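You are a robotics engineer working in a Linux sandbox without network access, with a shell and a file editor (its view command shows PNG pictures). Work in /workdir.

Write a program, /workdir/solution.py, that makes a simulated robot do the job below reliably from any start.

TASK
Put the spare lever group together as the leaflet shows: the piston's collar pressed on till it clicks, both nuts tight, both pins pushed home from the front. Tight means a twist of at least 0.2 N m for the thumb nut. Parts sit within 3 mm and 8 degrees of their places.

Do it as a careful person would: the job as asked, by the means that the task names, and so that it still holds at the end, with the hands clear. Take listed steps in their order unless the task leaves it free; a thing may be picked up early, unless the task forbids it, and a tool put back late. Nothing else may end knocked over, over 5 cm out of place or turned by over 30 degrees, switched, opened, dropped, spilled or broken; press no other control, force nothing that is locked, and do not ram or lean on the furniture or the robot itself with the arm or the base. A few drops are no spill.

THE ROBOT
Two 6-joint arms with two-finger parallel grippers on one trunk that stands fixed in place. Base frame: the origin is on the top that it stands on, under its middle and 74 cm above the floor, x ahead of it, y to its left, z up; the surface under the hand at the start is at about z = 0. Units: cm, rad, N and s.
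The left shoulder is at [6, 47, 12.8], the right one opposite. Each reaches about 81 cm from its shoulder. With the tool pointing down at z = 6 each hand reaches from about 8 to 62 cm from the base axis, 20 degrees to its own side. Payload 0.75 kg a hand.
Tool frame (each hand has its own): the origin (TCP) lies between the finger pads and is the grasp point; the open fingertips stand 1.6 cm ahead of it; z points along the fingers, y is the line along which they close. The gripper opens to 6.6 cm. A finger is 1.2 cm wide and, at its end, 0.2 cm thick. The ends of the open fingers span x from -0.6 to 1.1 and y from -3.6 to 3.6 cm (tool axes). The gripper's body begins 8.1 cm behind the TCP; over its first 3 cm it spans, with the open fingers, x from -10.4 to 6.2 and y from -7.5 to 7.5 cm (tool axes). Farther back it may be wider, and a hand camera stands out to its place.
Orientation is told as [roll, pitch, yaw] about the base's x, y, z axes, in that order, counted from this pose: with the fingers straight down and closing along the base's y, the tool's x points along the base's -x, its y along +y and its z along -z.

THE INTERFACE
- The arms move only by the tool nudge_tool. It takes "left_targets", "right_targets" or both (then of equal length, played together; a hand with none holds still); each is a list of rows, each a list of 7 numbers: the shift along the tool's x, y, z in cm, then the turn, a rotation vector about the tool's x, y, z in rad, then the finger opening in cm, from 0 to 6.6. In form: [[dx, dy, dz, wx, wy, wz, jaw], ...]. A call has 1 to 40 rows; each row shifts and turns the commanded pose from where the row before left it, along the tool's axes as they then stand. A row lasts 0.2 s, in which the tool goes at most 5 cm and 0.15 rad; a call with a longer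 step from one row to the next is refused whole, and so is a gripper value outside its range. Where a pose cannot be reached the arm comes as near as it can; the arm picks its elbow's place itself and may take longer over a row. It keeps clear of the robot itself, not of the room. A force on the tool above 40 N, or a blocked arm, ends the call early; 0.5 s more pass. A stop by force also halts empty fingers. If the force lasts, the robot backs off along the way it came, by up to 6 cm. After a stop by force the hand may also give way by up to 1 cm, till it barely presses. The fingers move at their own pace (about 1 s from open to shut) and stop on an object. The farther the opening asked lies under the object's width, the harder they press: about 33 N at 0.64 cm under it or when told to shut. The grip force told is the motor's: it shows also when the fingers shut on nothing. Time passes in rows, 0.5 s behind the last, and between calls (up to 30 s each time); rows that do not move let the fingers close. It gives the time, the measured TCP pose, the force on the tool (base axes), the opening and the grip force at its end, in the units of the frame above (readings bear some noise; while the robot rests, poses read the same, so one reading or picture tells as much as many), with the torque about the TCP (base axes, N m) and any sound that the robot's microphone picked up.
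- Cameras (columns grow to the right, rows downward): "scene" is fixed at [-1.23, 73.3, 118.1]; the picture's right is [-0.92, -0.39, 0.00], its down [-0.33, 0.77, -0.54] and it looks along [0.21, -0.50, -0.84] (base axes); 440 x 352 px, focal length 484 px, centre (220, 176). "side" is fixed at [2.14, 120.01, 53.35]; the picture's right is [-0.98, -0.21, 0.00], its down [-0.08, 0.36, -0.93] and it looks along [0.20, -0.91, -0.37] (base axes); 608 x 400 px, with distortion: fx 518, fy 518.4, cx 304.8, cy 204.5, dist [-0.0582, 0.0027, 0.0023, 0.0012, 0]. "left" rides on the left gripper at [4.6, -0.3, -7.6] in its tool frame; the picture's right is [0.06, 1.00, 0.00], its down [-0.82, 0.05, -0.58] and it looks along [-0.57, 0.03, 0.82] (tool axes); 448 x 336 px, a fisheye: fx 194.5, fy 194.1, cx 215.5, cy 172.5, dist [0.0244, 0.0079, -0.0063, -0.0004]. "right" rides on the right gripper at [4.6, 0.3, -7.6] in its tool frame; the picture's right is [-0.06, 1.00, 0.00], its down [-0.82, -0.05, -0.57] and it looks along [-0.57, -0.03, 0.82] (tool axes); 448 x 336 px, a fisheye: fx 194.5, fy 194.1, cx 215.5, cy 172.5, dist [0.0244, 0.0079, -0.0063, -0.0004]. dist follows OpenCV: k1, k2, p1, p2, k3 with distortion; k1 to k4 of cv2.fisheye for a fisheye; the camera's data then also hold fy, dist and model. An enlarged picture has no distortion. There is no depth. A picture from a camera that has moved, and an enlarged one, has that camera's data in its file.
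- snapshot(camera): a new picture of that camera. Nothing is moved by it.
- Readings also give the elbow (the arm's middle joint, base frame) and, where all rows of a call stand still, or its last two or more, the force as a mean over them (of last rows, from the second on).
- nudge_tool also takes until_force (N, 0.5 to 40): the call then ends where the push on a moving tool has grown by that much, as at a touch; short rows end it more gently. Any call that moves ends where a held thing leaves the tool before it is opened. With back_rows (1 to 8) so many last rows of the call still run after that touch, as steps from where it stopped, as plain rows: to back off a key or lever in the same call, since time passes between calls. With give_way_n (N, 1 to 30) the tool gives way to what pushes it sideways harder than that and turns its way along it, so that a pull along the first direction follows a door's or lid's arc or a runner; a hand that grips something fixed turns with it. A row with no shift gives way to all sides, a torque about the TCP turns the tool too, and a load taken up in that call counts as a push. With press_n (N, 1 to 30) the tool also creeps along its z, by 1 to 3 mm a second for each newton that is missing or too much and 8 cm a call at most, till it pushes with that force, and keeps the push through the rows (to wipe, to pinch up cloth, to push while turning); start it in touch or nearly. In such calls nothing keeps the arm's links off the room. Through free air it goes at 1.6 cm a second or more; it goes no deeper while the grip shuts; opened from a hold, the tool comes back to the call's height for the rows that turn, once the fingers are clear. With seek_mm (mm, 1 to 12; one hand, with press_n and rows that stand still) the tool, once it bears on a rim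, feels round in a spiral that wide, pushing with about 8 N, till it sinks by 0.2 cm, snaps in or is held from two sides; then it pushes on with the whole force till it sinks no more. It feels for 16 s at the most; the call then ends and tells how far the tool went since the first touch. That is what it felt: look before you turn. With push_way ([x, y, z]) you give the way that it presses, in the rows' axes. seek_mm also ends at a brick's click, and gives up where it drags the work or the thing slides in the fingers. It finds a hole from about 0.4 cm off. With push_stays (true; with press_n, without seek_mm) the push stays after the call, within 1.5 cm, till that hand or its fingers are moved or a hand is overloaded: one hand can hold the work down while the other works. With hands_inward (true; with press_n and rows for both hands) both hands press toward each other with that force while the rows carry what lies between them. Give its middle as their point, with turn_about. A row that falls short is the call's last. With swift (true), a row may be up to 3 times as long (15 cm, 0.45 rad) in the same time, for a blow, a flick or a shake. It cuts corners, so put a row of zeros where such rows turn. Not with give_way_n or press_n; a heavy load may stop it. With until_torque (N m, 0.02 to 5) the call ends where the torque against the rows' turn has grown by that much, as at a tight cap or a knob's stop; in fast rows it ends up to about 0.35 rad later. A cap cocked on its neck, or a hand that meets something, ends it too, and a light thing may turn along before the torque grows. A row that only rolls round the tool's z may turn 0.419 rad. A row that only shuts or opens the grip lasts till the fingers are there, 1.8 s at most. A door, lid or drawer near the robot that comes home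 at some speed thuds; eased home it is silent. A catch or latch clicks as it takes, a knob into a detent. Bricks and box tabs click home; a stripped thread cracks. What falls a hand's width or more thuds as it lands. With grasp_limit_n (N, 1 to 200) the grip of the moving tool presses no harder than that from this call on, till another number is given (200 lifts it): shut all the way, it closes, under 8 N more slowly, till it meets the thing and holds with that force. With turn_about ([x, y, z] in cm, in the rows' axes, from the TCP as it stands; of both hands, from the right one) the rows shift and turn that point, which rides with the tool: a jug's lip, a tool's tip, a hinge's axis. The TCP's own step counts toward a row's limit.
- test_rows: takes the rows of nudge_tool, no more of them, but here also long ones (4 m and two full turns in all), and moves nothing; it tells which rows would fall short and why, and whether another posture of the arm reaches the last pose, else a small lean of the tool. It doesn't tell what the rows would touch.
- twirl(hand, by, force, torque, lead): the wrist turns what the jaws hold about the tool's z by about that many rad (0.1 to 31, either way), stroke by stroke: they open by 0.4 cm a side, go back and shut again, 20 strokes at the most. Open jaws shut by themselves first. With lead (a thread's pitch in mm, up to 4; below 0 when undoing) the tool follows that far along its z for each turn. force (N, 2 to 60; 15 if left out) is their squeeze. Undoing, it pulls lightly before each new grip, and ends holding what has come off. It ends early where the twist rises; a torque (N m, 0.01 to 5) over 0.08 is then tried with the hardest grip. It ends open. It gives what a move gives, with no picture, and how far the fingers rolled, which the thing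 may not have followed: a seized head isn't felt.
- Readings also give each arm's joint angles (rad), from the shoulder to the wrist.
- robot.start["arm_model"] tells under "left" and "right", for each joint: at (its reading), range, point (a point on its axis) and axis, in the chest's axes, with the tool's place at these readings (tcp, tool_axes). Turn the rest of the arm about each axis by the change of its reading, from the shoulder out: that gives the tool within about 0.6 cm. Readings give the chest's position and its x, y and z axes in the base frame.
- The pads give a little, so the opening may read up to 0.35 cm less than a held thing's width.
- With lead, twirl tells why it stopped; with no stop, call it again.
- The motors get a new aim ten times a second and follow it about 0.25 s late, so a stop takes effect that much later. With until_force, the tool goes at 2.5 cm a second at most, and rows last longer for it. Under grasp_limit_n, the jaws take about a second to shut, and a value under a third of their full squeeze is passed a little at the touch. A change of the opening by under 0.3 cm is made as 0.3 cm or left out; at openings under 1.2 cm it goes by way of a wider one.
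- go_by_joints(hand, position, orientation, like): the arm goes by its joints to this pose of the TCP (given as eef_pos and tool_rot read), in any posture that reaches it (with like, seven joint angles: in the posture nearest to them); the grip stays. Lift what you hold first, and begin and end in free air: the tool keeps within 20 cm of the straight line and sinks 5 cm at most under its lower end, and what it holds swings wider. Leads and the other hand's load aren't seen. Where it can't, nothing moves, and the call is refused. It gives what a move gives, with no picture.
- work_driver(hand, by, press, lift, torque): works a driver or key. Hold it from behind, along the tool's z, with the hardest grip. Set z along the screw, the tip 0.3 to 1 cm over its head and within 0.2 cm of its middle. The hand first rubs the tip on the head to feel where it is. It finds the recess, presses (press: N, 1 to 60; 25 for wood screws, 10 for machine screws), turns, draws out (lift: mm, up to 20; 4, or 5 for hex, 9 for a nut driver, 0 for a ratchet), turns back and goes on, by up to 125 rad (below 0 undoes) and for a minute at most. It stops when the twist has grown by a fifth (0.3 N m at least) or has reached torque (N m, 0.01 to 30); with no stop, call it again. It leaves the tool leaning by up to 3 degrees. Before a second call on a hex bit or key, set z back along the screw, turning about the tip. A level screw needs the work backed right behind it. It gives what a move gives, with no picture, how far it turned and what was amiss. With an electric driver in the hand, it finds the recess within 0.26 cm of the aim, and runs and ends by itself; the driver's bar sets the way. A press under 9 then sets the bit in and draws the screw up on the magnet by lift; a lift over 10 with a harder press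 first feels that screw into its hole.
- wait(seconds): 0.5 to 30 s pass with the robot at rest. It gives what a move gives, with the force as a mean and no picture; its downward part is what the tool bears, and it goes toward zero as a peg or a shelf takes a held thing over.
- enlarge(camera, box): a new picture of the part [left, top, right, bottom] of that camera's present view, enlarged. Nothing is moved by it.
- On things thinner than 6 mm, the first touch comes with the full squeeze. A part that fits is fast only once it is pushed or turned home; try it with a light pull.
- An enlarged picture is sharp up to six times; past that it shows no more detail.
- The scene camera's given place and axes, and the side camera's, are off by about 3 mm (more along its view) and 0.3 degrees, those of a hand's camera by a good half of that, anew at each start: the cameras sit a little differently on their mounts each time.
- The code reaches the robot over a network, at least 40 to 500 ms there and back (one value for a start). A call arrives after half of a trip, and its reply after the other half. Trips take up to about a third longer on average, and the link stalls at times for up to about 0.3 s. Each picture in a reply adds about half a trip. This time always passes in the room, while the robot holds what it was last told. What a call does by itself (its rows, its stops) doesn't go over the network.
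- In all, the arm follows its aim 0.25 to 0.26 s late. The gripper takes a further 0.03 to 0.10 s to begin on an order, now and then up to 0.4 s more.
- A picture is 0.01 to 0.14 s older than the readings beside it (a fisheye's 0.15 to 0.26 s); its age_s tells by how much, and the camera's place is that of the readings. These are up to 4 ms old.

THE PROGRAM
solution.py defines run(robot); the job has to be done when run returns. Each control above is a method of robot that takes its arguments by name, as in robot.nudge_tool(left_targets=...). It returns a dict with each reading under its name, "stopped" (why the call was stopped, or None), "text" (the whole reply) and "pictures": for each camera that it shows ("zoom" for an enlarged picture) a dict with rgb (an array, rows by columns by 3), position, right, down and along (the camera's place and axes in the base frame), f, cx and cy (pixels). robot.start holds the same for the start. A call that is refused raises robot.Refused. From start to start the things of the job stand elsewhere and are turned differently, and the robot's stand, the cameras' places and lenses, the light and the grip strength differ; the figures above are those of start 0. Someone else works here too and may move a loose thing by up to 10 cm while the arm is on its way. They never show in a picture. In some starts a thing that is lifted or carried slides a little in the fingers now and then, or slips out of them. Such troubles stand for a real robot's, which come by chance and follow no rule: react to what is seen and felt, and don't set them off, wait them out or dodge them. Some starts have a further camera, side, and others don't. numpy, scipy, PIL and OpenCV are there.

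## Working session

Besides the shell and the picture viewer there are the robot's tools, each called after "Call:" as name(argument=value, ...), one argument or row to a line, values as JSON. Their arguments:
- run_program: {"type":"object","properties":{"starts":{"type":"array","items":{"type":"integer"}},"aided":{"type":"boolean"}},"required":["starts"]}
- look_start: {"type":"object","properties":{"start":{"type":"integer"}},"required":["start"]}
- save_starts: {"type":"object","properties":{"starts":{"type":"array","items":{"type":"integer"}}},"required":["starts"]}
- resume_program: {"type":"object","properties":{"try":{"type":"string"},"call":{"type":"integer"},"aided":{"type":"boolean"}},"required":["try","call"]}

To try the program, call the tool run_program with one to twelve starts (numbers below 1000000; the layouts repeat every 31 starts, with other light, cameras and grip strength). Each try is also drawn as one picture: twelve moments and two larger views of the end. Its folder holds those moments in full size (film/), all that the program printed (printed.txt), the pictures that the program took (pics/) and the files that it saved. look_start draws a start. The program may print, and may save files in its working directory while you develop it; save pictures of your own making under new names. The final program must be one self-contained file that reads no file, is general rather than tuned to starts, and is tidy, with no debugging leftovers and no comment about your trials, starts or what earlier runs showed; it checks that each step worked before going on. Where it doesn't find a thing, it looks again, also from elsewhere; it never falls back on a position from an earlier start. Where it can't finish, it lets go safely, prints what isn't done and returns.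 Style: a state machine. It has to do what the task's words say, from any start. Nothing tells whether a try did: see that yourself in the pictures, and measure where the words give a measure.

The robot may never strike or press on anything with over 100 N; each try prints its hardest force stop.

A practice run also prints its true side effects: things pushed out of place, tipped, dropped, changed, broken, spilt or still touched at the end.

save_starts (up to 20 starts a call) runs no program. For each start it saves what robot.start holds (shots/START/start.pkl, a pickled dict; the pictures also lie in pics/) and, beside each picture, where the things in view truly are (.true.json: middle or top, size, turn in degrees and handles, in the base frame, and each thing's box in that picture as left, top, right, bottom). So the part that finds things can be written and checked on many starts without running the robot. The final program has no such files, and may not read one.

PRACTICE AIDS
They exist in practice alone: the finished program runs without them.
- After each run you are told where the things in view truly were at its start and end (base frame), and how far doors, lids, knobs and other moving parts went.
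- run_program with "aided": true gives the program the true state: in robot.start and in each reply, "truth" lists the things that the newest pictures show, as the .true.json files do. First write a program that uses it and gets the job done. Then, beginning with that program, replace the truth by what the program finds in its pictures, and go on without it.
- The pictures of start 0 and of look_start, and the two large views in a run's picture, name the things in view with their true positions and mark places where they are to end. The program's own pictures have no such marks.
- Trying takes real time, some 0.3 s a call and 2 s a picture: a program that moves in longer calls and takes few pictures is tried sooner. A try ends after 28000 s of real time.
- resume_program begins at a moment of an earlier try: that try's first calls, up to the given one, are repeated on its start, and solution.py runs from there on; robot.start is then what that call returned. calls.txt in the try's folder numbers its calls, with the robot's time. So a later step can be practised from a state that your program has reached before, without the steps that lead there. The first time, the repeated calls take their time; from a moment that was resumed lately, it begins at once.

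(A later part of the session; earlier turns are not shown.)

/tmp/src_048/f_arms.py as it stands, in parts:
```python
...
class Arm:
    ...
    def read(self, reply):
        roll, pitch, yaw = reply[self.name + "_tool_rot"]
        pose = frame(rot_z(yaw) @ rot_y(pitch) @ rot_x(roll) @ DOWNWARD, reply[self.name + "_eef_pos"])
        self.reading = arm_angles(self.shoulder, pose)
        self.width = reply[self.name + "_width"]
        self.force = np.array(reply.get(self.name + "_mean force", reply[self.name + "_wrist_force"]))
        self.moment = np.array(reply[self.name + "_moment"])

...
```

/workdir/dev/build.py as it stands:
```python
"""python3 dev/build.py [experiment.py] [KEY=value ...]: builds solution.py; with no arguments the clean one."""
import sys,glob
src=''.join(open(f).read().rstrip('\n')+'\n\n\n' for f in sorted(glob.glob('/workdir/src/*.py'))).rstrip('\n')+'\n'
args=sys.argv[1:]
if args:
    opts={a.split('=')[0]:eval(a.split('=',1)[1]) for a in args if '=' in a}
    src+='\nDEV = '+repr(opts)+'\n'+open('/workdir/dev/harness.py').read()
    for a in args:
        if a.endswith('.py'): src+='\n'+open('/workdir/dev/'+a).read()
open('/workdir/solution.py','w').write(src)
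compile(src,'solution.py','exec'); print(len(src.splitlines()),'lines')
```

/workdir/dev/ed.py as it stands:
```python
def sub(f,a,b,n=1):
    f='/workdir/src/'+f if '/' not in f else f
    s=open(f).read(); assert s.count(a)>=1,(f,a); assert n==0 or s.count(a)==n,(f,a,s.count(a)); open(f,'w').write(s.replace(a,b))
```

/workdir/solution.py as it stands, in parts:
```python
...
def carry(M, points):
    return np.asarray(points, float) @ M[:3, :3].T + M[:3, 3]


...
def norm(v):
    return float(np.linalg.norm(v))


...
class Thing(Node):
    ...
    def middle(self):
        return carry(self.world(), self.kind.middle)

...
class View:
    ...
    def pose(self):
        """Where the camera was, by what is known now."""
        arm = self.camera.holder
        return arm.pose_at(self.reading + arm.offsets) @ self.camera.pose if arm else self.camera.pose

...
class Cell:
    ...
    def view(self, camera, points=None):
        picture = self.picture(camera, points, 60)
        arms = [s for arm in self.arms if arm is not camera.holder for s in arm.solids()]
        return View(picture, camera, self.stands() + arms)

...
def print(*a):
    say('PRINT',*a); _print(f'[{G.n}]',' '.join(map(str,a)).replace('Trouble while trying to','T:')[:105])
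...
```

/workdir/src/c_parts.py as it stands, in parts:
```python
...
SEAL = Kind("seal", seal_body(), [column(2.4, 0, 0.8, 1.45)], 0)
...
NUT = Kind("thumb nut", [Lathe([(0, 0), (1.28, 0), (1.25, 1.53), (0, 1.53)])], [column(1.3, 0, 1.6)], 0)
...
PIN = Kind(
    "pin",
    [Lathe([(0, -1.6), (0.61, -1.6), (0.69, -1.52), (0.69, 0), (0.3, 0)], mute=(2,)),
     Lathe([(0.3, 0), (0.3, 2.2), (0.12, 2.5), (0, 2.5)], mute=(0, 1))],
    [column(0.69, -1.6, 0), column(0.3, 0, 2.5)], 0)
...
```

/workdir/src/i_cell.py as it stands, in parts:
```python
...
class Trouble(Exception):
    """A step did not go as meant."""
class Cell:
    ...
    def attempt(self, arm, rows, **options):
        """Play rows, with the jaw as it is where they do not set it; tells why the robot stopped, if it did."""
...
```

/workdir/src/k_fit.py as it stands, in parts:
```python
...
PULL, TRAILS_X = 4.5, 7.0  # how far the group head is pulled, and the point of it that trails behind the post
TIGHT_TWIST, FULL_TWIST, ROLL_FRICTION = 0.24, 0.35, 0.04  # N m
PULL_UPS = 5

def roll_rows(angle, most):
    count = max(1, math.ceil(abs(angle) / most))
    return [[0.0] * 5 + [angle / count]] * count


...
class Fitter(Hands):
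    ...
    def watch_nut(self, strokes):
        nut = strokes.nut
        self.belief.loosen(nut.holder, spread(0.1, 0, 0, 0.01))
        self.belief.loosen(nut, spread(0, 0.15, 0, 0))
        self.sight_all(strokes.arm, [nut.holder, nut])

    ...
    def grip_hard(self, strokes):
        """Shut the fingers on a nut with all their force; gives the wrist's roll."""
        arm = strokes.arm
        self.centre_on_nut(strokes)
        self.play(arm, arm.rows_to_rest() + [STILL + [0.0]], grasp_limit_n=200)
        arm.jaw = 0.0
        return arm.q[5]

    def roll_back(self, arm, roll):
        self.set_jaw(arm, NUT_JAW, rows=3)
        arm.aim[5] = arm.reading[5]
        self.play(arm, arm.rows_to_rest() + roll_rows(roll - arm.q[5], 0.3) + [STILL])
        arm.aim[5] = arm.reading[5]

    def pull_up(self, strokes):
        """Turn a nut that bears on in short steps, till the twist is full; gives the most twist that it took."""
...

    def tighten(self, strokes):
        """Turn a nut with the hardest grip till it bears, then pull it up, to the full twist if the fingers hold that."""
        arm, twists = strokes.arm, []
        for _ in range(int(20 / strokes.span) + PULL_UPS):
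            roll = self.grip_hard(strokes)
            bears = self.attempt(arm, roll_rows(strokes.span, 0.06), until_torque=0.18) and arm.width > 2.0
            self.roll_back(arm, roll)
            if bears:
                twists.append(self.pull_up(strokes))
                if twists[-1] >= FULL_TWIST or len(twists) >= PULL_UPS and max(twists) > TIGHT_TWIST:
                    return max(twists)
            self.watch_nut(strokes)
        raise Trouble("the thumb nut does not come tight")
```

```bash
cd /workdir && python3 - <<'E'
exec(open('dev/ed.py').read())
s=open('src/k_fit.py').read()
i=s.index('    def tighten(self, strokes):')
s=s[:i]+'''    def comes_to_bear(self, strokes):
        """Make a whole stroke with the hardest grip; tells whether the twist rose in it."""
        arm, roll = strokes.arm, self.grip_hard(strokes)
        rose = self.attempt(arm, roll_rows(strokes.span, 0.06), until_torque=0.18) and arm.width > 2.0
        self.roll_back(arm, roll)
        return rose

    def tighten(self, strokes):
        """Turn a nut till it bears, then pull it up, to the full twist if the fingers hold that; gives the twist."""
        twists = [0.0]
        for _ in range(int(20 / strokes.span) + PULL_UPS):
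            if twists[-1] > BEARING_TWIST or self.comes_to_bear(strokes):
                twists.append(self.pull_up(strokes))
                if twists[-1] >= FULL_TWIST or len(twists) > PULL_UPS and max(twists) > TIGHT_TWIST:
                    return max(twists)
            self.watch_nut(strokes)
        raise Trouble("the thumb nut does not come tight")
'''
s=s.replace("TIGHT_TWIST, FULL_TWIST, ROLL_FRICTION = 0.24, 0.35, 0.04  # N m\nPULL_UPS = 5","BEARING_TWIST, TIGHT_TWIST, FULL_TWIST, ROLL_FRICTION = 0.1, 0.24, 0.33, 0.04  # N m\nPULL_UPS = 6")
open('src/k_fit.py','w').write(s)
E
awk '$1>=205 && $1<=250' runs/063_start207/log.txt | grep -av -E "nudge|settled|^ *[0-9]+ +[0-9.]+ +->|ease" | cut -c1-210
```

```text
 213  305.0     see spacer ring OK score 0.63 n 248 chi 0.2 off [-0.01 -0.01  0.01] [0.  0.1 0.1] sd 0.07 err [ 0.14 -0.25 -0.02] tilt 0.7/1 yaw -36.5/-88.0 cpu 0.1
 213  305.0     see group head OK score 0.73 n 361 chi 4.7 off [ 0.04 -0.06  0.06] [ 0.   0.2 -0. ] sd 0.06 err [ 0.16 -0.31  0.01] tilt 0.1/0 yaw -66.6/-67.0 cpu 0.1
 213  305.0     see piston OK score 0.67 n 127 chi 1.7 off [ 0.01 -0.01  0.04] [-0.2  0.1  0. ] sd 0.05 err [ 0.14 -0.25  0.02] tilt 0.1/0 yaw -66.7/-67.0 cpu 0.0
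 215  308.1  let_go(left,_,_)
 217  310.6   withdraw(left,_)
 218  313.8  STATE check | put the spacer ring on | real 269 cpu 33
 218  313.8  sees_stacked(left,spacer ring)
 219  313.8     see group head OK score 0.77 n 598 chi 0.8 off [-0.05  0.01 -0.04] [-0.  -0.1  0.1] sd 0.12 err [ 0.12 -0.32  0.01] tilt 0.1/0 yaw -66.7/-67.0 cpu 0.2
 219  313.8  CHECKPOINT 04 219
 219  313.8  STATE fetch | put the second seal on | real 270 cpu 34
 219  313.8  take(seal,_)
 220  315.6   approach(left,_)
 220  315.6    park(right)
 220  315.6    travel(left,_,_)
 221  319.4     check_table(left)
 222  319.4  TRACE check_table < travel < approach < take < fetch
 222  319.4  CHECKPOINT t222 222
 222  319.4  PRINT Trouble while trying to put the second seal on: not in its place: seal
 222  319.4  STATE recover | put the second seal on | real 272 cpu 34
 222  319.4  check_load(left,_)
 222  319.4  retreat(left)
 222  319.4  check_load(right,_)
 222  319.4  retreat(right)
 222  319.4  STATE search | put the second seal on | real 272 cpu 34
 222  319.4  search()
 223  321.7   search_with(left)
 224  321.7    seen_at_haunt(left,seal)
 225  321.7       see seal REJECTED score 0.03 n 490 chi 0.2 off [0.03 0.03 0.04] [0.1 0.1 0.1] sd 0.24 err [-14.59  10.02  -5.42] tilt 0.0/15 yaw -0.0/90.0 cpu 0.1
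 226  321.7       see seal REJECTED score 0.03 n 490 chi 0.3 off [ 0.48  0.01 -0.02] [-0.3 -0.1 -0.1] sd 1.01 err [-14.59  10.02  -5.42] tilt 0.0/15 yaw -0.0/90.0 cpu 0.2
 226  321.7    spot(left,seal,_)
 226  321.7   search_with(right)
 227  321.7    seen_at_haunt(right,seal)
 227  321.7    spot(right,seal,_)
 227  321.7   search_with(scene)
 228  321.7    seen_at_haunt(scene,seal)
 229  321.7       see seal REJECTED score 0.01 n 325 chi 1.2 off [-0.14 -0.21  0.12] [ 0.2 -0.  -0. ] sd 0.27 err [-14.59  10.02  -5.42] tilt 0.0/15 yaw -0.0/90.0 cpu 0.1
 230  321.7       see seal REJECTED score 0.01 n 325 chi 0.4 off [ 0.59  0.17 -0.15] [ 0.3 -0.   0. ] sd 1.02 err [-14.59  10.02  -5.42] tilt 0.0/15 yaw -0.0/90.0 cpu 0.1
 230  321.7    spot(scene,seal,_)
 231  321.7    spot(scene,seal,_,parts board)
 231  321.7   search_with(side)
 232  321.7    seen_at_haunt(side,seal)
 233  321.7       see seal REJECTED score 0.01 n 457 chi 0.3 off [ 0.06 -0.08  0.06] [ 0.1  0.1 -0.1] sd 0.25 err [-26.09 -12.88  -0.02] tilt 0.0/0 yaw -0.0/7.0 cpu 0.1
 234  321.7       see seal REJECTED score 0.01 n 460 chi 0.4 off [ 0.55 -0.03  0.05] [ 0.6 -0.1  0.2] sd 1.01 err [-26.09 -12.88  -0.02] tilt 0.0/0 yaw -0.0/7.0 cpu 0.2
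 234  321.7    spot(side,seal,_)
 235  321.7        rate side seal [34.   33.63] 0.47 edges 0.66
 235  321.7        rate side liner [34.   33.63] 0.05 edges 0.12
 235  321.7        rate side piston [34.   33.63] 0.12 edges 0.28
 235  321.7        rate side spacer ring [34.   33.63] 0.03 edges 0.41
 235  321.7        rate side collar [34.   33.63] 0.10 edges 0.21
 235  321.7       see seal OK score 0.66 n 631 chi 0.1 off [0.   0.02 0.04] [-0.1  0.  -0. ] sd 5.00 err [ 0.27 -0.15 -0.  ] tilt 0.0/0 yaw -0.0/7.0 cpu 0.0
 235  321.7  STATE fetch | put the second seal on | real 284 cpu 36
 235  321.7  take(seal,_)
 236  329.4   approach(left,_)
 236  329.4    park(right)
 236  329.4    travel(left,_,_)
 237  333.6     check_table(left)
 239  336.6   sight(left,seal)
 240  336.6      see seal OK score 0.64 n 770 chi 3.8 off [0.   0.04 0.14] [-0.6 -0.  -0. ] sd 0.19 err [ 0.38 -0.19 -0.01] tilt 0.0/0 yaw 0.0/7.0 cpu 0.2
 241  339.3   sight(left,seal)
 242  339.3      see seal OK score 0.56 n 900 chi 2.0 off [0.04 0.01 0.01] [-0.8  0.  -0. ] sd 0.11 err [ 0.39 -0.16 -0.01] tilt 0.1/0 yaw 0.0/7.0 cpu 0.3
 246  346.2  TRACE take < fetch
 246  346.2  CHECKPOINT t246 246
 246  346.2  PRINT Trouble while trying to put the second seal on: no way to lift the seal
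 246  346.2  STATE recover | put the second seal on | real 293 cpu 37
 246  346.2  check_load(left,_)
 247  347.5  retreat(left)
 247  347.5   withdraw(left,_)
 249  349.5    see seal OK score 0.53 n 900 chi 1.8 off [-0.   -0.   -0.16] [0.5 0.4 0.2] sd 0.13 err [ 0.36 -0.16 -0.02] tilt 1.5/1 yaw -30.1/6.0 cpu 0.2
 249  349.5  approach(left,_)
 249  349.5   park(right)
 249  349.5   travel(left,_,_)
 250  353.6    check_table(left)
```

```bash
cd /workdir && cat src/i_find.py
```

```text
# ---------------------------------------------------------------- finding the parts

STATIONS = [(0, 20), (5, 38), (30, 44), (48, 46), (75, 28), (40, 26)]  # degrees inward and cm from the shoulder
STATION_HEIGHT = 30.0
LYING_CLEARNESS = 0.72  # the edges of a part that lies on its side show so much less clearly
STACKED = (SEAL, SPACER, COLLAR)
ALIKE = (LINER, PISTON, *STACKED)
HEAD_TOP = np.array([(x, y, z) for x, z in ((-5.6, 15.8), (3.5, 9.1), (-3.5, 9.1)) for y in (-1, 1)] + [
    (0, y, z) for y in (-5.8, 5.8) for z in (9.1, 11.5)])
CIRCLE = np.array([(math.cos(a), math.sin(a), 0.0) for a in np.arange(0, 2 * math.pi, 0.1)])
BOARD_AREA = grid((-10.5, 10.6, 0.4), (-12, 12.1, 0.4), (BOARD_TOP, 1)).reshape(-1, 3)


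def station(arm, inward, radius):
    """A posture for looking down on the table."""
    R = rot_z(-math.copysign(math.radians(inward), arm.shoulder[1]))
    return arm_angles(arm.shoulder, frame(R @ DOWNWARD, np.r_[(arm.shoulder + R[:, 0] * radius)[:2], STATION_HEIGHT]))


class Finder(Cell):
    """The cell with the skill of finding things."""

    def park(self, arm):
        q = station(arm, *STATIONS[0])
        if np.abs(arm.q - q).max() > 0.1:
            self.travel(arm, q)

    def rate(self, view, kind, pose, taken):
        """How well a part of this kind near this pose explains the view, and its pose in the camera's axes."""
        back = inv(view.pose())
        turn = {0: 0.01, 1: 0.08, 2: 0.8 if kind is PISTON else 0.1}[kind.symmetry] if stands_up(pose) else 0.15
        axes = in_axes(back[:3, :3])
        cov = axes @ spread(0.6, 0.5 if view.camera.holder else 0.1, 0.03, turn) @ axes.T
        riders = [(back @ pose @ t.pose, t.body()) for t in self.things
                  if t.found and isinstance(t.holder, Thing) and t.holder.kind is kind]
        fit = locate(view.picture, kind.body, back @ pose, cov, riders)
        if fit is None or fit.count < 20:
            return 0.0, None
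        clearness = 1.0 if stands_up(pose) else LYING_CLEARNESS
        return fit.score / clearness * view.overlap(kind, view.pose() @ fit.pose, taken), fit.pose

    def spot(self, view, thing, rest, holder=None):
        """Look for a thing in this pose of `rest`, on the table or on the board, and check it in an enlarged picture."""
        kind, camera = thing.kind, view.camera
        known = self.solids([holder, *(t for t in self.things if t.lost)])
        taken = view.covered(known, 0)
        spots = carry(holder.world(), BOARD_AREA) if holder else WORK_AREA
        if not stands_up(rest):
            spots = spots[self.clutter.distance(spots + 2 * UP) > 1.0]
        poses = view.likely_poses(kind, rest, spots, taken)
        rated = sorted(((*self.rate(view, kind, pose, taken), pose) for pose in poses), key=lambda r: -r[0])
        for rating, seen, pose in rated[:3]:
            if rating < 0.3:
                break
            rough = view.pose() @ seen
            close = self.view(camera, carry(rough, kind.points))
            taken = close.covered(known, 0)
            turned_round = flat(*2 * carry(rough, kind.middle)[:2], 0, math.pi) @ rough
            nears = [rough] + [turned_round] * (kind.symmetry == 1 or not stands_up(rest))
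            rating, seen = max((self.rate(close, kind, near, taken) for near in nears), key=lambda r: r[0])
            rivals = [k for k in ALIKE if k is not kind and kind in ALIKE]
            in_view = close.sample(close.open, carry(rough, kind.points)).mean()
            if rating > 0.42 and in_view > 0.7 and all(self.rate(close, k, rough, taken)[0] < rating for k in rivals):
                if self.adopt(close, thing, seen, rest, holder):
                    return True
        return False

    def adopt(self, view, thing, seen, rest, holder):
        """Take a pose in the camera's axes, set level on its top, as the place of a thing."""
        M = view.pose() @ seen
        pose = flat(M[0, 3], M[1, 3], BOARD_TOP if holder else 0.0, yaw_of(M @ inv(rest))) @ rest
        cov = spread(5.0, 0.02, 0.003, 0.3 if thing.kind.symmetry or not stands_up(rest) else 0.01)
        thing.put(inv(holder.world()) @ pose if holder else pose, cov, holder)
        thing.found = bool(self.measure(view.picture, view.camera, thing, 0.45 if stands_up(rest) else 0.38, [seen]))
        return thing.found

    def search_with(self, camera):
        """Look for all that is lost in one new view; gives the view."""
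        view = self.view(camera)
        board = next(t for t in self.things if t.kind is BOARD)
        for thing in self.missing():
            kind = thing.kind
            rests = [rest_of(kind)] + ([TIPPED[kind]] if thing.may_have_fallen and kind in TIPPED else [])
            if (kind is NUT and not board.found or self.seen_at_haunt(camera, thing)
                    or any(self.spot(view, thing, rest) for rest in rests)):
                continue
            if (kind is NUT or thing.haunts and kind not in (HEAD, BOARD)) and board.found and self.in_sight(camera, board):
                self.spot(self.view(camera, board.points()), thing, rests[0], board)
        return view

    def seen_at_haunt(self, camera, thing):
        """Look for a lost thing near the places where it is most likely to be."""
        for (pose, holder, berth), doubt in itertools.product(thing.haunts, (0.2, 1.0)):
            thing.put(pose, doubt ** 2 * spread(1.0, 0.3 if holder else 0.05, 0.08 if holder else 0.03, 0.1), holder, berth)
            sees = self.sees_stacked if berth and thing.kind in STACKED else self.sees_near
            if not thing.lost and sees(camera, thing):
                return True
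            thing.found = False
        return False

    def sees_near(self, camera, thing):
        around = (thing.points()[::5, None] + 1.5 * CUBE).reshape(-1, 3)
        return (self.in_sight(camera, thing) and not self.is_hidden(camera, thing)
                and self.measure(self.picture(camera, around, 60), camera, thing, 0.6))

    def sees_stacked(self, camera, ring):
        """Whether a ring tops the stack in the liner, in which dark and bright rings take turns.

        The stack may hang on the piston's boss until the collar is pressed.
        """
        head = ring.holder
        if not camera.lens.shows(camera.lens.project(carry(inv(camera.world()), ring.middle())), 10):
            return False
        view = self.view(camera, carry(head.world(), HEAD_TOP))
        self.belief.loosen(head, spread(0.1, 0, 0, 0.008))
        if not self.measure(view.picture, camera, head):
            return False

        def shades(radius, z):
            points = carry(head.world(), CIRCLE * radius + UP * z)
            seen = view.sample(view.open, points)
            for pose, body in self.blockers(camera, ring):
                for shape in body:
                    seen &= ~shape.hides(inv(pose)[:3, 3], carry(inv(camera.world() @ pose), points), 0.98)
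            return view.sample(view.picture.rgb[..., 0], points[seen])

        lip, face = shades(2.78, LIP_Z), ring.pose[2, 3] + (0.4 if ring.kind is COLLAR else 0.8)
        tops = [shades(1.9, face + hang) for hang in (0.0, 0.6, 1.2, 1.8)]
        return len(lip) > 20 and any(len(top) > 12 and np.mean((top < 0.28 * np.median(lip)) == (ring.kind is SEAL)) > 0.7
                                     for top in tops)

    def sight_tongue(self, camera, piston):
        """Find how the piston is turned, from the flat end of its rod."""
        if not stands_up(piston.world()):
            return
        picture = self.picture(camera, carry(piston.world(), CUBE * 1.4 + (0, 0, 11.6)), 60)
        seen = inv(camera.world()) @ piston.world()
        self.belief.loosen(piston, spread(0, 0, 0, 1.0))
        starts = [seen @ flat(0, 0, 0, a) for a in np.radians(np.arange(-75, 91, 15))]
        if not self.measure(picture, camera, piston, 0.36, starts):
            piston.put(piston.pose, spread(0.15, 0.03, 0.004, 0.1), piston.holder, piston.berth)

    def in_sight(self, camera, thing):
        uv = camera.lens.project(carry(inv(camera.world()), thing.middle()))
        if camera.holder:
            return abs(uv[0] - camera.lens.centre[0]) < 110 and 20 < uv[1] < camera.lens.centre[1] - 30
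        return bool(camera.lens.shows(uv, 10))

    def glance_round(self, camera, most=4):
        """Measure some things that the camera has in sight, the large ones first."""
        near = [t for t in self.things if not t.lost and not t.holder and self.in_sight(camera, t)]
        for thing in near[:most]:
            if self.measure(self.picture(camera, thing.points(), 60), camera, thing, 0.5) and thing.kind is PISTON:
                self.sight_tongue(camera, thing)

    def check_table(self, arm):
        """Make sure from above that the things near the hand still stand where they did."""
        view = self.view(arm.camera)
        near = [t for t in self.things if not (t.lost or t.holder) and norm((t.middle() - arm.world()[:3, 3])[:2]) < 25]
        gone = [thing for thing in near if view.lacks(thing)]
        for thing in gone:
            thing.lose()
        if gone:
            raise Trouble("not in its place: " + ", ".join(thing.kind.name for thing in gone))

    def missing(self):
        return [t for t in self.things if not t.found]

    def search(self, whole=False):
        """Look for what is lost from more and more places; for the `whole` round, gives all views."""
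        views = []
        for arm in self.arms:
            if not arm.held and arm.jaw < JAW_MAX and clearance(arm, arm.q, JAW_MAX, self.room(arm), NO_LOAD) > 1.0:
                self.set_jaw(arm, JAW_MAX, rows=3)
        for camera in [arm.camera for arm in self.arms if not whole] + self.fixed_cameras:
            if whole or self.missing():
                views.append(self.search_with(camera))
        for arm, (index, where) in itertools.product(self.arms, enumerate(STATIONS)):
            if not (whole or self.missing()):
                break
            self.park(self.other(arm))
            if self.route(arm, station(arm, *where)) is not None:
                self.travel(arm, station(arm, *where))
                self.glance_round(arm.camera)
                views += [self.search_with(camera) for camera in [arm.camera] + self.fixed_cameras[:1] * (index % 2 == 0)]
        return views

    def survey(self):
        """Find the parts, learn how the arms and cameras stand, and map what else is on the table."""
        for arm in self.arms:
            self.park(arm)
            for width in (1.2, 3.0, JAW_MAX):
                self.set_jaw(arm, width, rows=4)
                self.measure_fingers(arm)
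        views = self.search(whole=True)
        self.clutter = Clutter(views, self.stands() + self.solids())
```

```bash
cd /workdir && awk '$1<=200' runs/063_start207/log.txt | grep -a -E "seal|STATE" | cut -c1-200 | head -60
```

```text
   0    0.0  STATE survey | put the liner in | real 0 cpu 1
  19   25.0        rate scene seal [41.08 23.63] 0.00 edges 0.19
  19   25.0    seen_at_haunt(scene,seal)
  19   25.0    spot(scene,seal,_)
  20   25.0        rate scene seal [ 7.35 21.17] 0.65 edges 0.74
  20   25.0       see seal OK score 0.74 n 325 chi 0.1 off [0.   0.01 0.01] [ 0.  -0.1  0.1] sd 5.04 err [ 0.08 -0.08 -0.  ] tilt 0.0/0 yaw 0.0/35.0 cpu 0.0
  20   25.0    seen_at_haunt(scene,seal)
  20   25.0    spot(scene,seal,_)
  21   25.0        rate scene seal [38.63 15.22] 0.02 edges 0.62
  26   25.0    seen_at_haunt(side,seal)
  26   25.0    spot(side,seal,_)
  27   25.0        rate side seal [ 7.93 21.99] 0.73 edges 0.78
  27   25.0       see seal OK score 0.83 n 240 chi 1.4 off [0.13 0.38 0.89] [-0.4  0.1 -0.1] sd 5.05 err [-0.32 -0.26 -0.  ] tilt 0.0/0 yaw -0.0/35.0 cpu 0.0
  28   25.0        rate side seal [32.02 26.58] 0.00 edges 0.23
  36   49.8        rate left seal [45.93 35.24] 0.01 edges 0.33
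  53   71.3     see seal OK score 0.76 n 364 chi 6.3 off [ 0.07 -0.18  0.15] [ 0.1 -0.2 -0.2] sd 0.20 err [ 0.16 -0.24 -0.01] tilt 0.0/0 yaw 0.0/35.0 cpu 0.1
  54   71.3     see seal OK score 0.77 n 367 chi 2.1 off [ 0.1  -0.11  0.02] [-0.1 -0.2 -0.1] sd 0.22 err [ 0.17 -0.29 -0.01] tilt 0.0/0 yaw -0.0/35.0 cpu 0.1
  60   76.9     see seal OK score 0.76 n 203 chi 2.1 off [-0.08  0.1   0.03] [-0.3  0.2  0.1] sd 0.10 err [ 0.16 -0.28 -0.01] tilt 0.0/0 yaw 0.0/35.0 cpu 0.1
  61   76.9     see seal OK score 0.76 n 210 chi 1.0 off [-0.04  0.04  0.02] [-0.3  0.2  0.1] sd 0.08 err [ 0.16 -0.29 -0.01] tilt 0.0/0 yaw -0.0/35.0 cpu 0.1
  85  106.8  STATE draw_closer | put the liner in | real 150 cpu 23
  85  106.8  STATE fetch | put the liner in | real 150 cpu 23
 101  132.3  STATE fit | put the liner in | real 162 cpu 24
 116  159.4  STATE check | put the liner in | real 176 cpu 24
 117  159.4  STATE fetch | put the piston in | real 177 cpu 25
 131  180.3  STATE fit | put the piston in | real 191 cpu 26
 150  213.3  STATE check | put the piston in | real 217 cpu 29
 151  213.3  STATE fetch | put the first seal on | real 218 cpu 29
 151  213.3  take(seal,_)
 155  221.3   sight(left,seal)
 156  221.3      see seal OK score 0.71 n 687 chi 6.9 off [ 0.08 -0.02  0.15] [-0.5 -0.  -0. ] sd 0.15 err [ 0.25 -0.36 -0.03] tilt 0.0/0 yaw 0.0/35.0 cpu 0.1
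 157  224.2   sight(left,seal)
 158  224.2      see seal OK score 0.60 n 900 chi 1.7 off [ 0.03 -0.01 -0.02] [-0.8  0.1  0. ] sd 0.11 err [ 0.27 -0.33 -0.03] tilt 0.1/0 yaw 0.0/35.0 cpu 0.3
 164  232.7     see seal OK score 0.57 n 900 chi 2.0 off [-0.01 -0.03 -0.12] [0.2 0.1 1.1] sd 0.13 err [ 0.17 -0.26  0.  ] tilt 0.5/0 yaw -90.8/35.0 cpu 0.2
 164  232.7  STATE fit | put the first seal on | real 227 cpu 30
 168  240.3     see seal OK score 0.64 n 609 chi 0.0 off [-0.   -0.    0.01] [-0.1  0.   0.1] sd 0.07 err [ 0.18 -0.25  0.09] tilt 0.3/0 yaw -36.6/89.0 cpu 0.1
 170  242.3     see seal OK score 0.65 n 590 chi 0.0 off [-0.  0. -0.] [ 0.  -0.   0.1] sd 0.07 err [ 0.21 -0.27 -0.04] tilt 0.4/0 yaw -36.7/89.0 cpu 0.1
 179  255.4     see seal OK score 0.58 n 262 chi 1.0 off [ 0.01  0.02 -0.06] [-0.2 -0.1 -0. ] sd 0.07 err [ 0.23 -0.21  0.05] tilt 0.2/0 yaw -36.9/89.0 cpu 0.1
 184  264.2  STATE check | put the first seal on | real 243 cpu 31
 184  264.2  sees_stacked(left,seal)
 185  264.2  STATE fetch | put the spacer ring on | real 245 cpu 32
 198  283.0  STATE fit | put the spacer ring on | real 253 cpu 32
```

```bash
cd /workdir && cat src/e_belief.py && cat src/h_views.py
```

```text
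# ---------------------------------------------------------------- what is believed about poses

def spread(across, up, tilt, turn):
    """A pose's covariance from the standard deviations of its shifts and turns."""
    return np.diag([across, across, up, tilt, tilt, turn]) ** 2


def lever_to(point, origin):
    """Takes a shift and a turn about `origin` to the shift of `point` and that turn."""
    A = np.eye(6)
    A[:3, 3:] = -skew(point - origin)
    return A


def in_axes(R):
    return np.kron(np.eye(2), R)


class Belief:
    """One Kalman filter over the arms' joint offsets, the cameras' mounts and the poses of the things."""

    def __init__(self):
        self.members, self.cov = [], np.zeros((0, 0))

    def enrol(self, member):
        self.members.append(member)
        self.cov = np.pad(self.cov, (0, 6))
        return slice(len(self.cov) - 6, len(self.cov))

    def restart(self, member, cov):
        self.cov[member.slot] = self.cov[:, member.slot] = 0
        self.loosen(member, cov)

    def loosen(self, member, cov):
        self.cov[member.slot, member.slot] += cov

    def expect(self, camera, thing, size):
        """The thing's pose in the camera's axes, the covariance of that, and its slopes by the filter's state."""
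        C, M = camera.world(), thing.world()
        slopes = in_axes(C[:3, :3].T) @ (thing.slopes(M[:3, 3]) - camera.slopes(M[:3, 3]))
        guess = inv(C) @ M
        wobble = lever_to(guess[:3, 3], np.zeros(3))
        noise = wobble @ spread(0.015, 0.015, 0.001, 0.001) @ wobble.T + np.diag([0.02] * 3 + [0.025 / size] * 3) ** 2
        return guess, slopes @ self.cov @ slopes.T + noise, slopes

    def learn(self, expected, fit):
        """Take in a fit that was made with the expected pose and its covariance as the prior."""
        guess, cov, slopes = expected
        gain = self.cov @ slopes.T
        step = gain @ np.linalg.solve(cov, gap(guess, fit.pose))
        self.cov -= gain @ np.linalg.solve(np.eye(6) + fit.info @ cov, fit.info) @ gain.T
        self.cov = (self.cov + self.cov.T) / 2
        for member in self.members:
            member.correct(step[member.slot])


class Node:
    """Something with an uncertain pose in its holder's frame, or in the base frame if it has no holder."""

    def __init__(self, belief, pose, cov, holder=None):
        self.belief, self.slot = belief, belief.enrol(self)
        self.put(pose, cov, holder)

    def put(self, pose, cov, holder=None):
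        self.pose, self.holder = pose, holder
        self.belief.restart(self, cov)

    def world(self):
        return self.holder.world() @ self.pose if self.holder else self.pose

    def slopes(self, point):
        """How a point that rides on this node shifts and turns for a step of the filter's state."""
        slopes = self.holder.slopes(point) if self.holder else np.zeros((6, len(self.belief.cov)))
        axes = self.holder.world()[:3, :3] if self.holder else EYE
        slopes[:, self.slot] += lever_to(point, self.world()[:3, 3]) @ in_axes(axes)
        return slopes

    def correct(self, step):
        self.pose = nudged(self.pose, step)


class Thing(Node):
    """A part, lost until it is put somewhere; `berth` is the place that it has to be drawn out of, if any."""

    def __init__(self, belief, kind):
        super().__init__(belief, np.eye(4), np.zeros((6, 6)))
        self.kind, self.found, self.haunts, self.taken_from, self.may_have_fallen = kind, False, [], None, False

    def put(self, pose, cov, holder=None, berth=None):
        super().put(pose, cov, holder)
        self.found, self.berth = True, berth

    def whereabouts(self):
        return self.pose, self.holder, self.berth

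    def lose(self, haunts=None):
        """The thing has to be looked for, first at its `haunts`, or else in its berth and where it was."""
        seated = [(self.berth.pose, self.berth.holder, self.berth)] if self.berth else []
        self.found, self.haunts = False, haunts or seated + [self.whereabouts()]

    @property
    def lost(self):
        return not self.found or isinstance(self.holder, Thing) and self.holder.lost

    @property
    def placed(self):
        return bool(self.found or self.haunts) and (not isinstance(self.holder, Thing) or self.holder.placed)

    def body(self):
        return seal_body(self.holder.width) if self.kind is SEAL and isinstance(self.holder, Arm) else self.kind.body

    def points(self):
        return carry(self.world(), self.kind.points)

    def middle(self):
        return carry(self.world(), self.kind.middle)

    def solids(self):
        return posed(self.world(), self.kind.solids)


class Camera(Node):
    """A camera, fixed or on a hand; `lens` is its picture from the start."""

    def __init__(self, belief, name, data, arm=None):
        self.name, self.lens, self.table_hue = name, Picture(data), None
        if arm:
            super().__init__(belief, inv(arm.world()) @ self.lens.pose, spread(0.2, 0.17, 0.003, 0.003), arm)
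        else:
            super().__init__(belief, self.lens.pose, spread(0.4, 0.5, 0.006, 0.006))


# ---------------------------------------------------------------- what stands out from the table

def grid(*ranges):
    return np.stack(np.meshgrid(*(np.arange(*r) for r in ranges), indexing="ij"), -1).astype(float)


WORK_AREA = grid((2, 60.1, 0.5), (-52, 52.1, 0.5), (0, 1)).reshape(-1, 3)
TALLEST = 19.5  # of the things on the table, but for leaflets and walls
LEAFLET_SLOPE = 0.28  # a leaflet that stands on the table leans back by at least this much


def hues(rgb):
    """How green, how warm and how bright each pixel is."""
    r, g, b = np.log(cv2.GaussianBlur(rgb.astype(np.float32), (0, 0), 0.6) + 3).transpose(2, 0, 1)
    return np.dstack([g - (r + b) / 2, r - b, g])


class View:
    """A picture, with the pixels that show the bare table, dark things, and anything but the robot."""

    def __init__(self, picture, camera, robot_solids):
        self.picture, self.camera = picture, camera
        self.reading = camera.holder and camera.holder.reading.copy()
        self.open = ~self.covered(robot_solids, 2)
        if camera.holder:
            tips = picture.project(carry(inv(camera.pose), [PINCH + (0, s * camera.holder.width / 2, 0) for s in (-1, 1)]))
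            v, u = np.indices(self.open.shape)
            margin = 0.03 * picture.f[0]
            between = (u > tips[0, 0] + margin) & (u < tips[1, 0] - margin) & (v < picture.centre[1] + 0.5 * picture.f[0])
            self.open &= between | (v < tips[:, 1].min() - margin)
        hue = hues(picture.rgb)
        if camera.table_hue is None:
            seen = self.sample(hue, WORK_AREA[::7])[self.sample(self.open, WORK_AREA[::7])]
            near = (seen[:, 0] > 0.07) & (seen[:, 0] < 0.25) & (seen[:, 1] < 0.8)
            for _ in range(3):
                camera.table_hue = np.median(seen[near], 0) if near.any() else None
                near = near.any() and (np.abs(seen - camera.table_hue) < (0.05, 0.12, 0.6)).all(1)
        off = hue - (9.0 if camera.table_hue is None else camera.table_hue)
        unlike = (off[..., 0] / 0.06) ** 2 + (off[..., 1] / 0.16) ** 2
        like = ((unlike < 0.5) & (np.abs(off[..., 2]) < 0.7)).astype(np.float32)
        shade = cv2.GaussianBlur(off[..., 2].astype(np.float32) * like, (0, 0), 9) / (cv2.GaussianBlur(like, (0, 0), 9) + 0.01)
        lighter = off[..., 2] - shade
        self.table = unlike + (lighter / 0.42) ** 2 < 1
        self.dark = ~self.table & (lighter < -0.1) & (off[..., 1] < 0.3 + 0.3 * lighter ** 2)

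    def pose(self):
        """Where the camera was, by what is known now."""
        arm = self.camera.holder
        return arm.pose_at(self.reading + arm.offsets) @ self.camera.pose if arm else self.camera.pose

    def sample(self, image, points):
        """The image's values at points of the base frame; zero for those outside the picture."""
        local = carry(inv(self.pose()), points)
        uv = self.picture.project(local)
        inside = self.picture.shows(uv, 1) & (local[..., 2] > 1)
        u, v = np.moveaxis(np.round(uv * inside[..., None]).astype(int), -1, 0)
        return image[v, u] * inside.reshape(inside.shape + (1,) * (image.ndim - 2))

    def covered(self, solids, margin):
        """The pixels that these solids cover."""
        image, back = np.zeros(self.picture.rgb.shape[:2], np.uint8), inv(self.pose())
        for solid in solids:
            points = carry(back, solid_skin(solid, 3.0))
            uv = self.picture.project(points[points[:, 2] > 0.2 * np.linalg.norm(points, axis=1)])
            if len(uv) > 2:
                cv2.fillConvexPoly(image, cv2.convexHull(np.round(uv).astype(np.int32)), 1)
        return cv2.dilate(image, np.ones((2 * margin + 1,) * 2)) > 0

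    def marks(self, kind):
        """The pixels that may show a part of this kind."""
        if kind in (SEAL, NUT):
            return self.dark
        return ~self.table & ~self.dark if kind is SPACER else ~self.table

    def lacks(self, thing):
        """Whether the bare table shows where a thing is believed to stand."""
        points = thing.points()
        seen = self.sample(self.open, points)
        bare = self.sample(cv2.erode(self.table.astype(np.uint8), np.ones((3, 3))) > 0, points)
        return seen.mean() > 0.5 and bare[seen].mean() > (0.15 if thing.kind in (HEAD, BOARD) else 0.5)

    def likely_poses(self, kind, rest, spots, taken):
        """Poses at which a thing in its pose of `rest` is all marked, with little that is marked round its foot."""
        marks, usable = self.marks(kind), self.open & ~taken
        play = max(1, round(0.3 * self.picture.f[0] / max(self.pose()[2, 3], 40.0)))
        wide = cv2.dilate(marks.astype(np.uint8), np.ones((2 * play + 1,) * 2)) > 0
        body = carry(rest, kind.points)
        inner = body[np.random.default_rng(0).permutation(len(body))[:60]]
        foot = body[body[:, 2] < body[:, 2].min() + 1.3] * (1, 1, 0)
        ways = np.array([rot_z(a)[:, 0] for a in np.arange(24) * math.pi / 12])
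        rim = np.array([foot[r > r.max() - 0.02].mean(0) for r in ways @ foot.T]) + ways
        span = 0.0 if stands_up(rest) and kind.symmetry != 1 and kind is not COVER else math.pi * (1 if kind is COVER else 2)
        spots = spots[::1 if kind.radius < 10 else 3]
        spots = spots[self.sample(wide & usable, spots + inner[np.argmin(np.linalg.norm(inner, axis=1))])]
        eye, rated = self.pose()[:3, 3], []
        for yaw in np.arange(0, span + 0.01, 1.1 / min(kind.radius, 11.0)):
            R, here = rot_z(yaw).T, spots
            for point in inner[:12] @ R:
                here = here[~self.sample(self.open & ~wide, here + point)]
            here = here[self.sample(usable, here[:, None] + inner[:12] @ R).mean(1) > 0.6]
            sight = eye - here
            facing = -(sight @ (ways @ R).T) * body[:, 2].max() < sight[:, 2:]
            bare = (self.sample(usable & ~marks, here[:, None] + rim @ R) & facing).sum(1) / facing.sum(1)
            here, bare = here[bare > 0.35], bare[bare > 0.35]
            seen = self.sample(usable, here[:, None] + inner @ R)
            filled = (self.sample(wide, here[:, None] + inner @ R) & seen).sum(1) / (seen.sum(1) + 0.5)
            score = filled ** 4 * bare
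            rated += [(score[i], flat(*here[i], yaw) @ rest) for i in np.argsort(-score)[:20 if span else 400]]
        picked, shapes, large = [], np.full((1, *inner.shape), np.inf), kind.radius > 10
        for score, pose in sorted(rated, key=lambda r: -r[0]):
            if score < 0.3 or len(picked) == (8 if large else 50):
                break
            if np.linalg.norm(shapes - carry(pose, inner), axis=2).mean(1).min() > max(2.2, 0.4 * kind.radius):
                picked.append(pose)
                shapes = np.vstack([shapes, carry(pose, inner)[None]])
        return picked if large else sorted(picked, key=lambda pose: -self.overlap(kind, pose, taken))[:6]

    def overlap(self, kind, pose, others):
        """How well the marked pixels at and round a thing match its outline, from 0 to 1."""
        eye, body = self.pose()[:3, 3], carry(pose, kind.points)
        shadow = eye + (body - eye) * eye[2] / np.maximum(eye[2] - body[:, 2:], 5.0)
        pitch = max(0.15, np.ptp(shadow, axis=0).max() / 90)
        spots = grid(*((low - 1.5, high + 1.5, pitch) for low, high in zip(shadow.min(0)[:2], shadow.max(0))), (0, 1))[:, :, 0]
        local = carry(inv(pose), spots.reshape(-1, 3))
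        inside = np.any([s.hides(carry(inv(pose), eye), local, 1.01) for s in kind.body], 0).reshape(spots.shape[:2])
        near = (ndimage.distance_transform_edt(~inside) * pitch < 1.3) & self.sample(self.open & ~others, spots)
        marked = self.sample(self.marks(kind), spots) & near
        return (inside & marked).sum() / max((inside & near | marked).sum(), 1)


class Unsurveyed:
    """Before the table has been seen, something tall may stand anywhere on it."""

    @staticmethod
    def distance(points):
        return outside(points[:, 2] - TALLEST, 14.0 - points[:, 0])


class Clutter:
    """The things that are no part of the job, as the space that no view shows to be empty."""

    LOW, HIGH = np.array([4.0, -66.0, 0.0]), np.array([74.0, 66.0, 29.0])

    def __init__(self, views, known):
        cells = grid(*zip(self.LOW, self.HIGH))
        empty = np.zeros(cells.shape[:3], bool)
        for view in views:
            bare = ndimage.distance_transform_edt(view.table & view.open) / view.picture.f[0]
            empty |= view.sample(bare, cells) * np.linalg.norm(cells - view.pose()[:3, 3], axis=-1) > 0.6
        foreign = sum(view.sample(~view.table & view.open & ~view.covered(known, 3), cells[:, :, 0]) * 1 for view in views)
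        apart = Room(known, table=False).distance(cells[:, :, 0].reshape(-1, 3)).reshape(foreign.shape) > 2.0
        foot = ndimage.binary_opening(~empty[:, :, 0] & (foreign >= 2) & apart, np.ones((2, 2)))
        standing = foot[:, :, None] & (np.cumsum(empty, 2) == 0)
        walls = ndimage.maximum_filter(ndimage.uniform_filter(foot * 1.0, 19, mode="nearest") > 0.88, 25)
        towers = ndimage.binary_opening(standing[:, :, 9] & ~walls, np.ones((4, 4)))
        overhang = (ndimage.distance_transform_edt(~towers) < 5.5) & towers.any() & apart
        hanging = ndimage.binary_opening(~empty & overhang[:, :, None] & (cells[..., 2] > 8), np.ones((2, 2, 2)))
        leaning = np.dstack([np.roll(foot, int(z * LEAFLET_SLOPE), 0) for z in cells[0, 0, :, 2]])
        self.solid = np.where(walls[:, :, None], standing & leaning, standing & (cells[..., 2] <= TALLEST))
        self.solid |= hanging & (cells[..., 2] <= TALLEST) & (leaning | ~standing | ~walls[:, :, None])
        self.field = ndimage.distance_transform_edt(~self.solid) - 0.5

    def distance(self, points):
        inside = np.clip(points, self.LOW, self.HIGH - 1)
        near = ndimage.map_coordinates(self.field, (inside - self.LOW).T, order=1)
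        return np.maximum(near, np.hypot(np.maximum(near, 0), np.linalg.norm(points - inside, axis=1)) - 0.01)
```

```bash
cd /workdir && python3 - <<'E'
exec(open('dev/ed.py').read())
sub('i_find.py','''            rough = view.pose() @ seen
            close =''','''            rough = view.pose() @ seen
            twins = [t.middle() for t in self.things if t.kind is kind and not t.lost]
            if any(norm(twin - carry(rough, kind.middle)) < 1.4 * kind.radius for twin in twins):
                continue
            close =''')
E
python3 dev/build.py >/dev/null && python3 -c "
exec(open('solution.py').read())
for k in (SEAL,NUT,PIN): print(k.name,k.radius)"; cat src/c_parts.py | sed -n 95,225p
```

```text
seal 2.4331050114218016
thumb nut 1.5264337516451616
pin 2.1630071657357477


def ring(inner, outer, c, squash=0.0):
    """A ring with chamfers, squashed along its y by a share of its width."""
    return [Lathe([(inner, c), (inner, 0.8 - c), (inner + c, 0.8), (outer - c, 0.8), (outer, 0.8 - c), (outer, c),
                   (outer - c, 0), (inner + c, 0), (inner, c)], np.diag([1, 1 - squash, 1, 1]),
                  walls=(4,), mute=(6, 7, 8))]


def seal_body(width=4.8):
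    return ring(1.45, 2.4, 0.08, max(0.0, 1 - (width + 0.05) / 4.8))


def cheek(y0, y1):
    pivots = (0.0, POST_X)
    return [prism(outline(-6.0, 2.6, -0.8, 0.8, 0.27, 2), y0, y1, ALONG_Y,
                  holes=[((x, 0, 0), (0, 0, 1), 0.435) for x in pivots]),
            *(bore(0.344, 0.08, y0, y1, shift(x) @ ALONG_Y) for x in pivots)]


HEAD = Kind(
    "group head",
    [box(-6.56, 14.58, -5.35, 5.35, 0, 1.2),
     box(4.8, 10.86, -4.31, -2.9, 1.1, 1.22, draw="t"),
     Lathe([(3.9, 1.2), (3.9, 2.24), (3.4, 2.74), (3.4, 8.12)], mute=(0, 2, 3), walls=()),
     prism(outline(-3.5, 3.5, -5.8, 5.8, 1.58), 8.12, 9.12, holes=[((0, 0, 0), (0, 0, 1), 2.865)]),
     Lathe([(2.855, 9.12), (2.745, 9.01), (2.745, 3.0)], mute=(2,), walls=()),
     *(Lathe([(0.38, 9.12), (0.38, STUD_TOP - 0.08), (0.3, STUD_TOP), (0, STUD_TOP)], shift(0, y))
       for y in (STUD_Y, -STUD_Y)),
     Lathe([(0.795, 1.2), (0.795, 14.0), (0, 14.0)], shift(POST_X), mute=(0,)),
     *tongue(POST_X, PIVOT_Z),
     box(11.55, 13.51, -1.27, 1.27, 1.2, 13.58)],
    [block(-6.56, 14.58, -5.35, 5.35, 0, 1.2), column(3.9, 1.2, 8.12, 2.745),
     block(-3.5, 3.5, -5.8, 5.8, 8.12, 9.12, 1.58, 2.745),
     column(0.38, 9.12, STUD_TOP, at=shift(0, STUD_Y)), column(0.38, 9.12, STUD_TOP, at=shift(0, -STUD_Y)),
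     column(0.8, 1.2, 14.0, at=shift(POST_X)), block(POST_X - 0.68, POST_X + 0.68, -0.4, 0.4, 14.0, ROD_TOP),
     block(11.55, 13.51, -1.27, 1.27, 1.2, 13.58)], 1)
BOARD_BLOCKS = [(-11.5, 11.5, -13, 13, 0, 0.8), (1, 10, 0, 2.03, 0.8, 4.82), (-9.52, -2.56, 7.34, 10.71, 0.8, 3.03),
                (6, 8.48, 7.34, 10.71, 0.8, 2.75), (-10, -3.05, -0.37, 0.37, 0.8, 1.8), (-10, -3.05, -5.37, -4.63, 0.8, 1.8)]
BOARD = Kind("parts board", [box(*b) for b in BOARD_BLOCKS], [block(*b) for b in BOARD_BLOCKS], 1)
LINER = Kind(
    "liner",
    [Lathe([(2.42, 0), (2.42, 6.27), (2.55, 6.4), (3.0, 6.4), (3.0, 6.1), (2.715, 6.1), (2.715, 0.15), (2.565, 0),
            (2.42, 0)], walls=(3, 5), mute=(7, 8))],
    [column(2.715, 0, 6.1, 2.42), column(3.0, 6.1, 6.4, 2.42)], 0)
PISTON = Kind(
    "piston",
    [Lathe([(0, 0), (2.35, 0), (2.35, 0.78), (1.39, 0.78), (1.39, 2.98), (1.19, 3.18), (0.795, 3.18)]),
     Lathe([(0.795, 3.18), (0.795, 10.93), (0.725, 11.0), (0, 11.0)], mute=(0,)),
     *tongue(0, 11.8)],
    [column(2.35, 0, 0.8), column(1.39, 0.8, 3.2), column(0.8, 3.2, 11.0), block(-0.68, 0.68, -0.4, 0.4, 11.0, 12.8)], 2)
SEAL = Kind("seal", seal_body(), [column(2.4, 0, 0.8, 1.45)], 0)
SPACER = Kind("spacer ring", ring(1.43, 2.3, 0.087), [column(2.3, 0, 0.8, 1.43)], 0)
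COLLAR = Kind(
    "collar",
    [Lathe([(0.828, 0), (0.828, 1.6), (1.25, 1.6), (1.35, 1.5), (1.35, 0.4), (2.2, 0.4), (2.2, 0), (0.828, 0)],
           walls=(3, 5), mute=(7,))],
    [column(2.2, 0, 0.4, 0.83), column(1.35, 0.4, 1.6, 0.83)], 0)
COVER_HOLES = [(0, 0.845), (STUD_Y, 0.454), (-STUD_Y, 0.454)]
COVER = Kind(
    "cover",
    [prism(outline(-2.9, 2.9, -5.8, 5.8, 1.39), 0, 1, holes=[((0, y, 0), (0, 0, 1), r + 0.125) for y, r in COVER_HOLES]),
     *(bore(r, 0.115, 0, 1, shift(0, y)) for y, r in COVER_HOLES)],
    [block(-2.9, 2.9, -5.8, 5.8, 0, 1, 1.39, 0.845)], 2, kg=0.54)
NUT = Kind("thumb nut", [Lathe([(0, 0), (1.28, 0), (1.25, 1.53), (0, 1.53)])], [column(1.3, 0, 1.6)], 0)
LEVER = Kind(
    "lever",
    [*cheek(0.44, 0.84), *cheek(-0.84, -0.44), box(-4.08, -3.52, -0.44, 0.44, -0.8, 0.8),
     box(0.73, 2.6, -0.44, 0.44, -0.8, 0.8), Lathe([(0.48, 2.6), (0.48, 8.02)], ALONG_X),
     Lathe([(0, 8.02), (0.77, 8.02), (1.08, 9.19), (1.08, 16.02), (0.68, 16.84), (0, 16.84)], ALONG_X, mute=(2, 3))],
    [block(-6.0, 2.6, -0.84, 0.84, -0.8, 0.8), column(0.48, 2.6, 8.02, at=ALONG_X),
     column(1.1, 8.02, 16.84, at=ALONG_X)], 1)
PIN = Kind(
    "pin",
    [Lathe([(0, -1.6), (0.61, -1.6), (0.69, -1.52), (0.69, 0), (0.3, 0)], mute=(2,)),
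     Lathe([(0.3, 0), (0.3, 2.2), (0.12, 2.5), (0, 2.5)], mute=(0, 1))],
    [column(0.69, -1.6, 0), column(0.3, 0, 2.5)], 0)

# Where the board keeps its parts.
ON_BOARD = [(COVER, shift(-6.54, -2.49, 1.8)), (LEVER, shift(-5.35, 9.03, 3.9)),
            (PIN, shift(2.97, -0.05, 3.37) @ ALONG_Y), (PIN, shift(8.0, -0.05, 3.37) @ ALONG_Y)]
BOARD_TOP = 0.8


def lying_on(low_rim, high_rim):
    """The pose in which a turned part lies on two of its rims, each given by its radius and its z."""
    R = rot_y(math.atan2(high_rim[1] - low_rim[1], high_rim[0] - low_rim[0])) @ rot_z(math.pi / 2)
    return frame(R, UP * (R[2] @ (0, low_rim[0], -low_rim[1])))


TIPPED = {LINER: lying_on((2.715, 0.15), (3.0, 6.1)), PISTON: lying_on((2.35, 0.78), (0.795, 10.93))}


def stands_up(pose):
    return pose[2, 2] > 0.9


def rest_of(kind):
    """How a part lies on a level top."""
    return {PIN: shift(z=0.69) @ ALONG_X, LEVER: shift(z=0.8) @ frame(rot_y(-0.02))}.get(kind, np.eye(4))


# ---------------------------------------------------------------- the hand, in the tool's frame

JAW_MAX = 6.6
PINCH = np.array([0.385, 0.0, 1.575])  # between the ends of the fingertips
FINGER_LOOPS = [[(x, y, z) for x, y in outline(*span)] for z, span in (
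    (1.575, (-0.117, 0.888, -0.008, 0.15)), (-3.5, (-1.95, 1.82, 0.51, 2.62)), (-5.0, (-2.6, 2.4, 0.65, 2.8)),
    (-7.8, (-2.0, 2.0, 0.75, 2.8)))]
KNUCKLE = [(2.4, 0.8, -3.9), (2.4, 2.8, -3.9)]
PALM = [block(-2.4, 2.4, -7.5, 7.5, -10.1, -7.7), block(2.4, 6.2, -1.4, 1.4, -9.8, -7.0),
        block(-11.0, -2.4, -2.3, 2.3, -14.5, -8.1), block(-3.2, 3.2, -3.5, 3.5, -22.0, -10.1)]
FINGER_SKIN = np.vstack([skin(FINGER_LOOPS[i:i + 2], spacing) for i, spacing in enumerate((0.5, 0.9, 1.2))])
PALM_SKIN = np.vstack([solid_skin(s, 1.6) for s in PALM])


def finger_points(width):
    side = FINGER_SKIN + (0, width / 2, 0)
    return np.vstack([side, side * (1, -1, 1)])


def finger_body(width):
    """The fingers as the hand's camera sees them."""
    body = []
    for sign in (1, -1):
        tip, root, *rest = ([(x, sign * (y + width / 2), z) for x, y, z in ring] for ring in [*FINGER_LOOPS, KNUCKLE])
        half = [np.add(a, b) / 2 for a, b in zip(tip, root)]
        body += [Hull(tip + root, [(tip[2], tip[3]), (tip[0], half[0]), (tip[2], half[2])]), Hull(sum(rest, root))]
    return body
```

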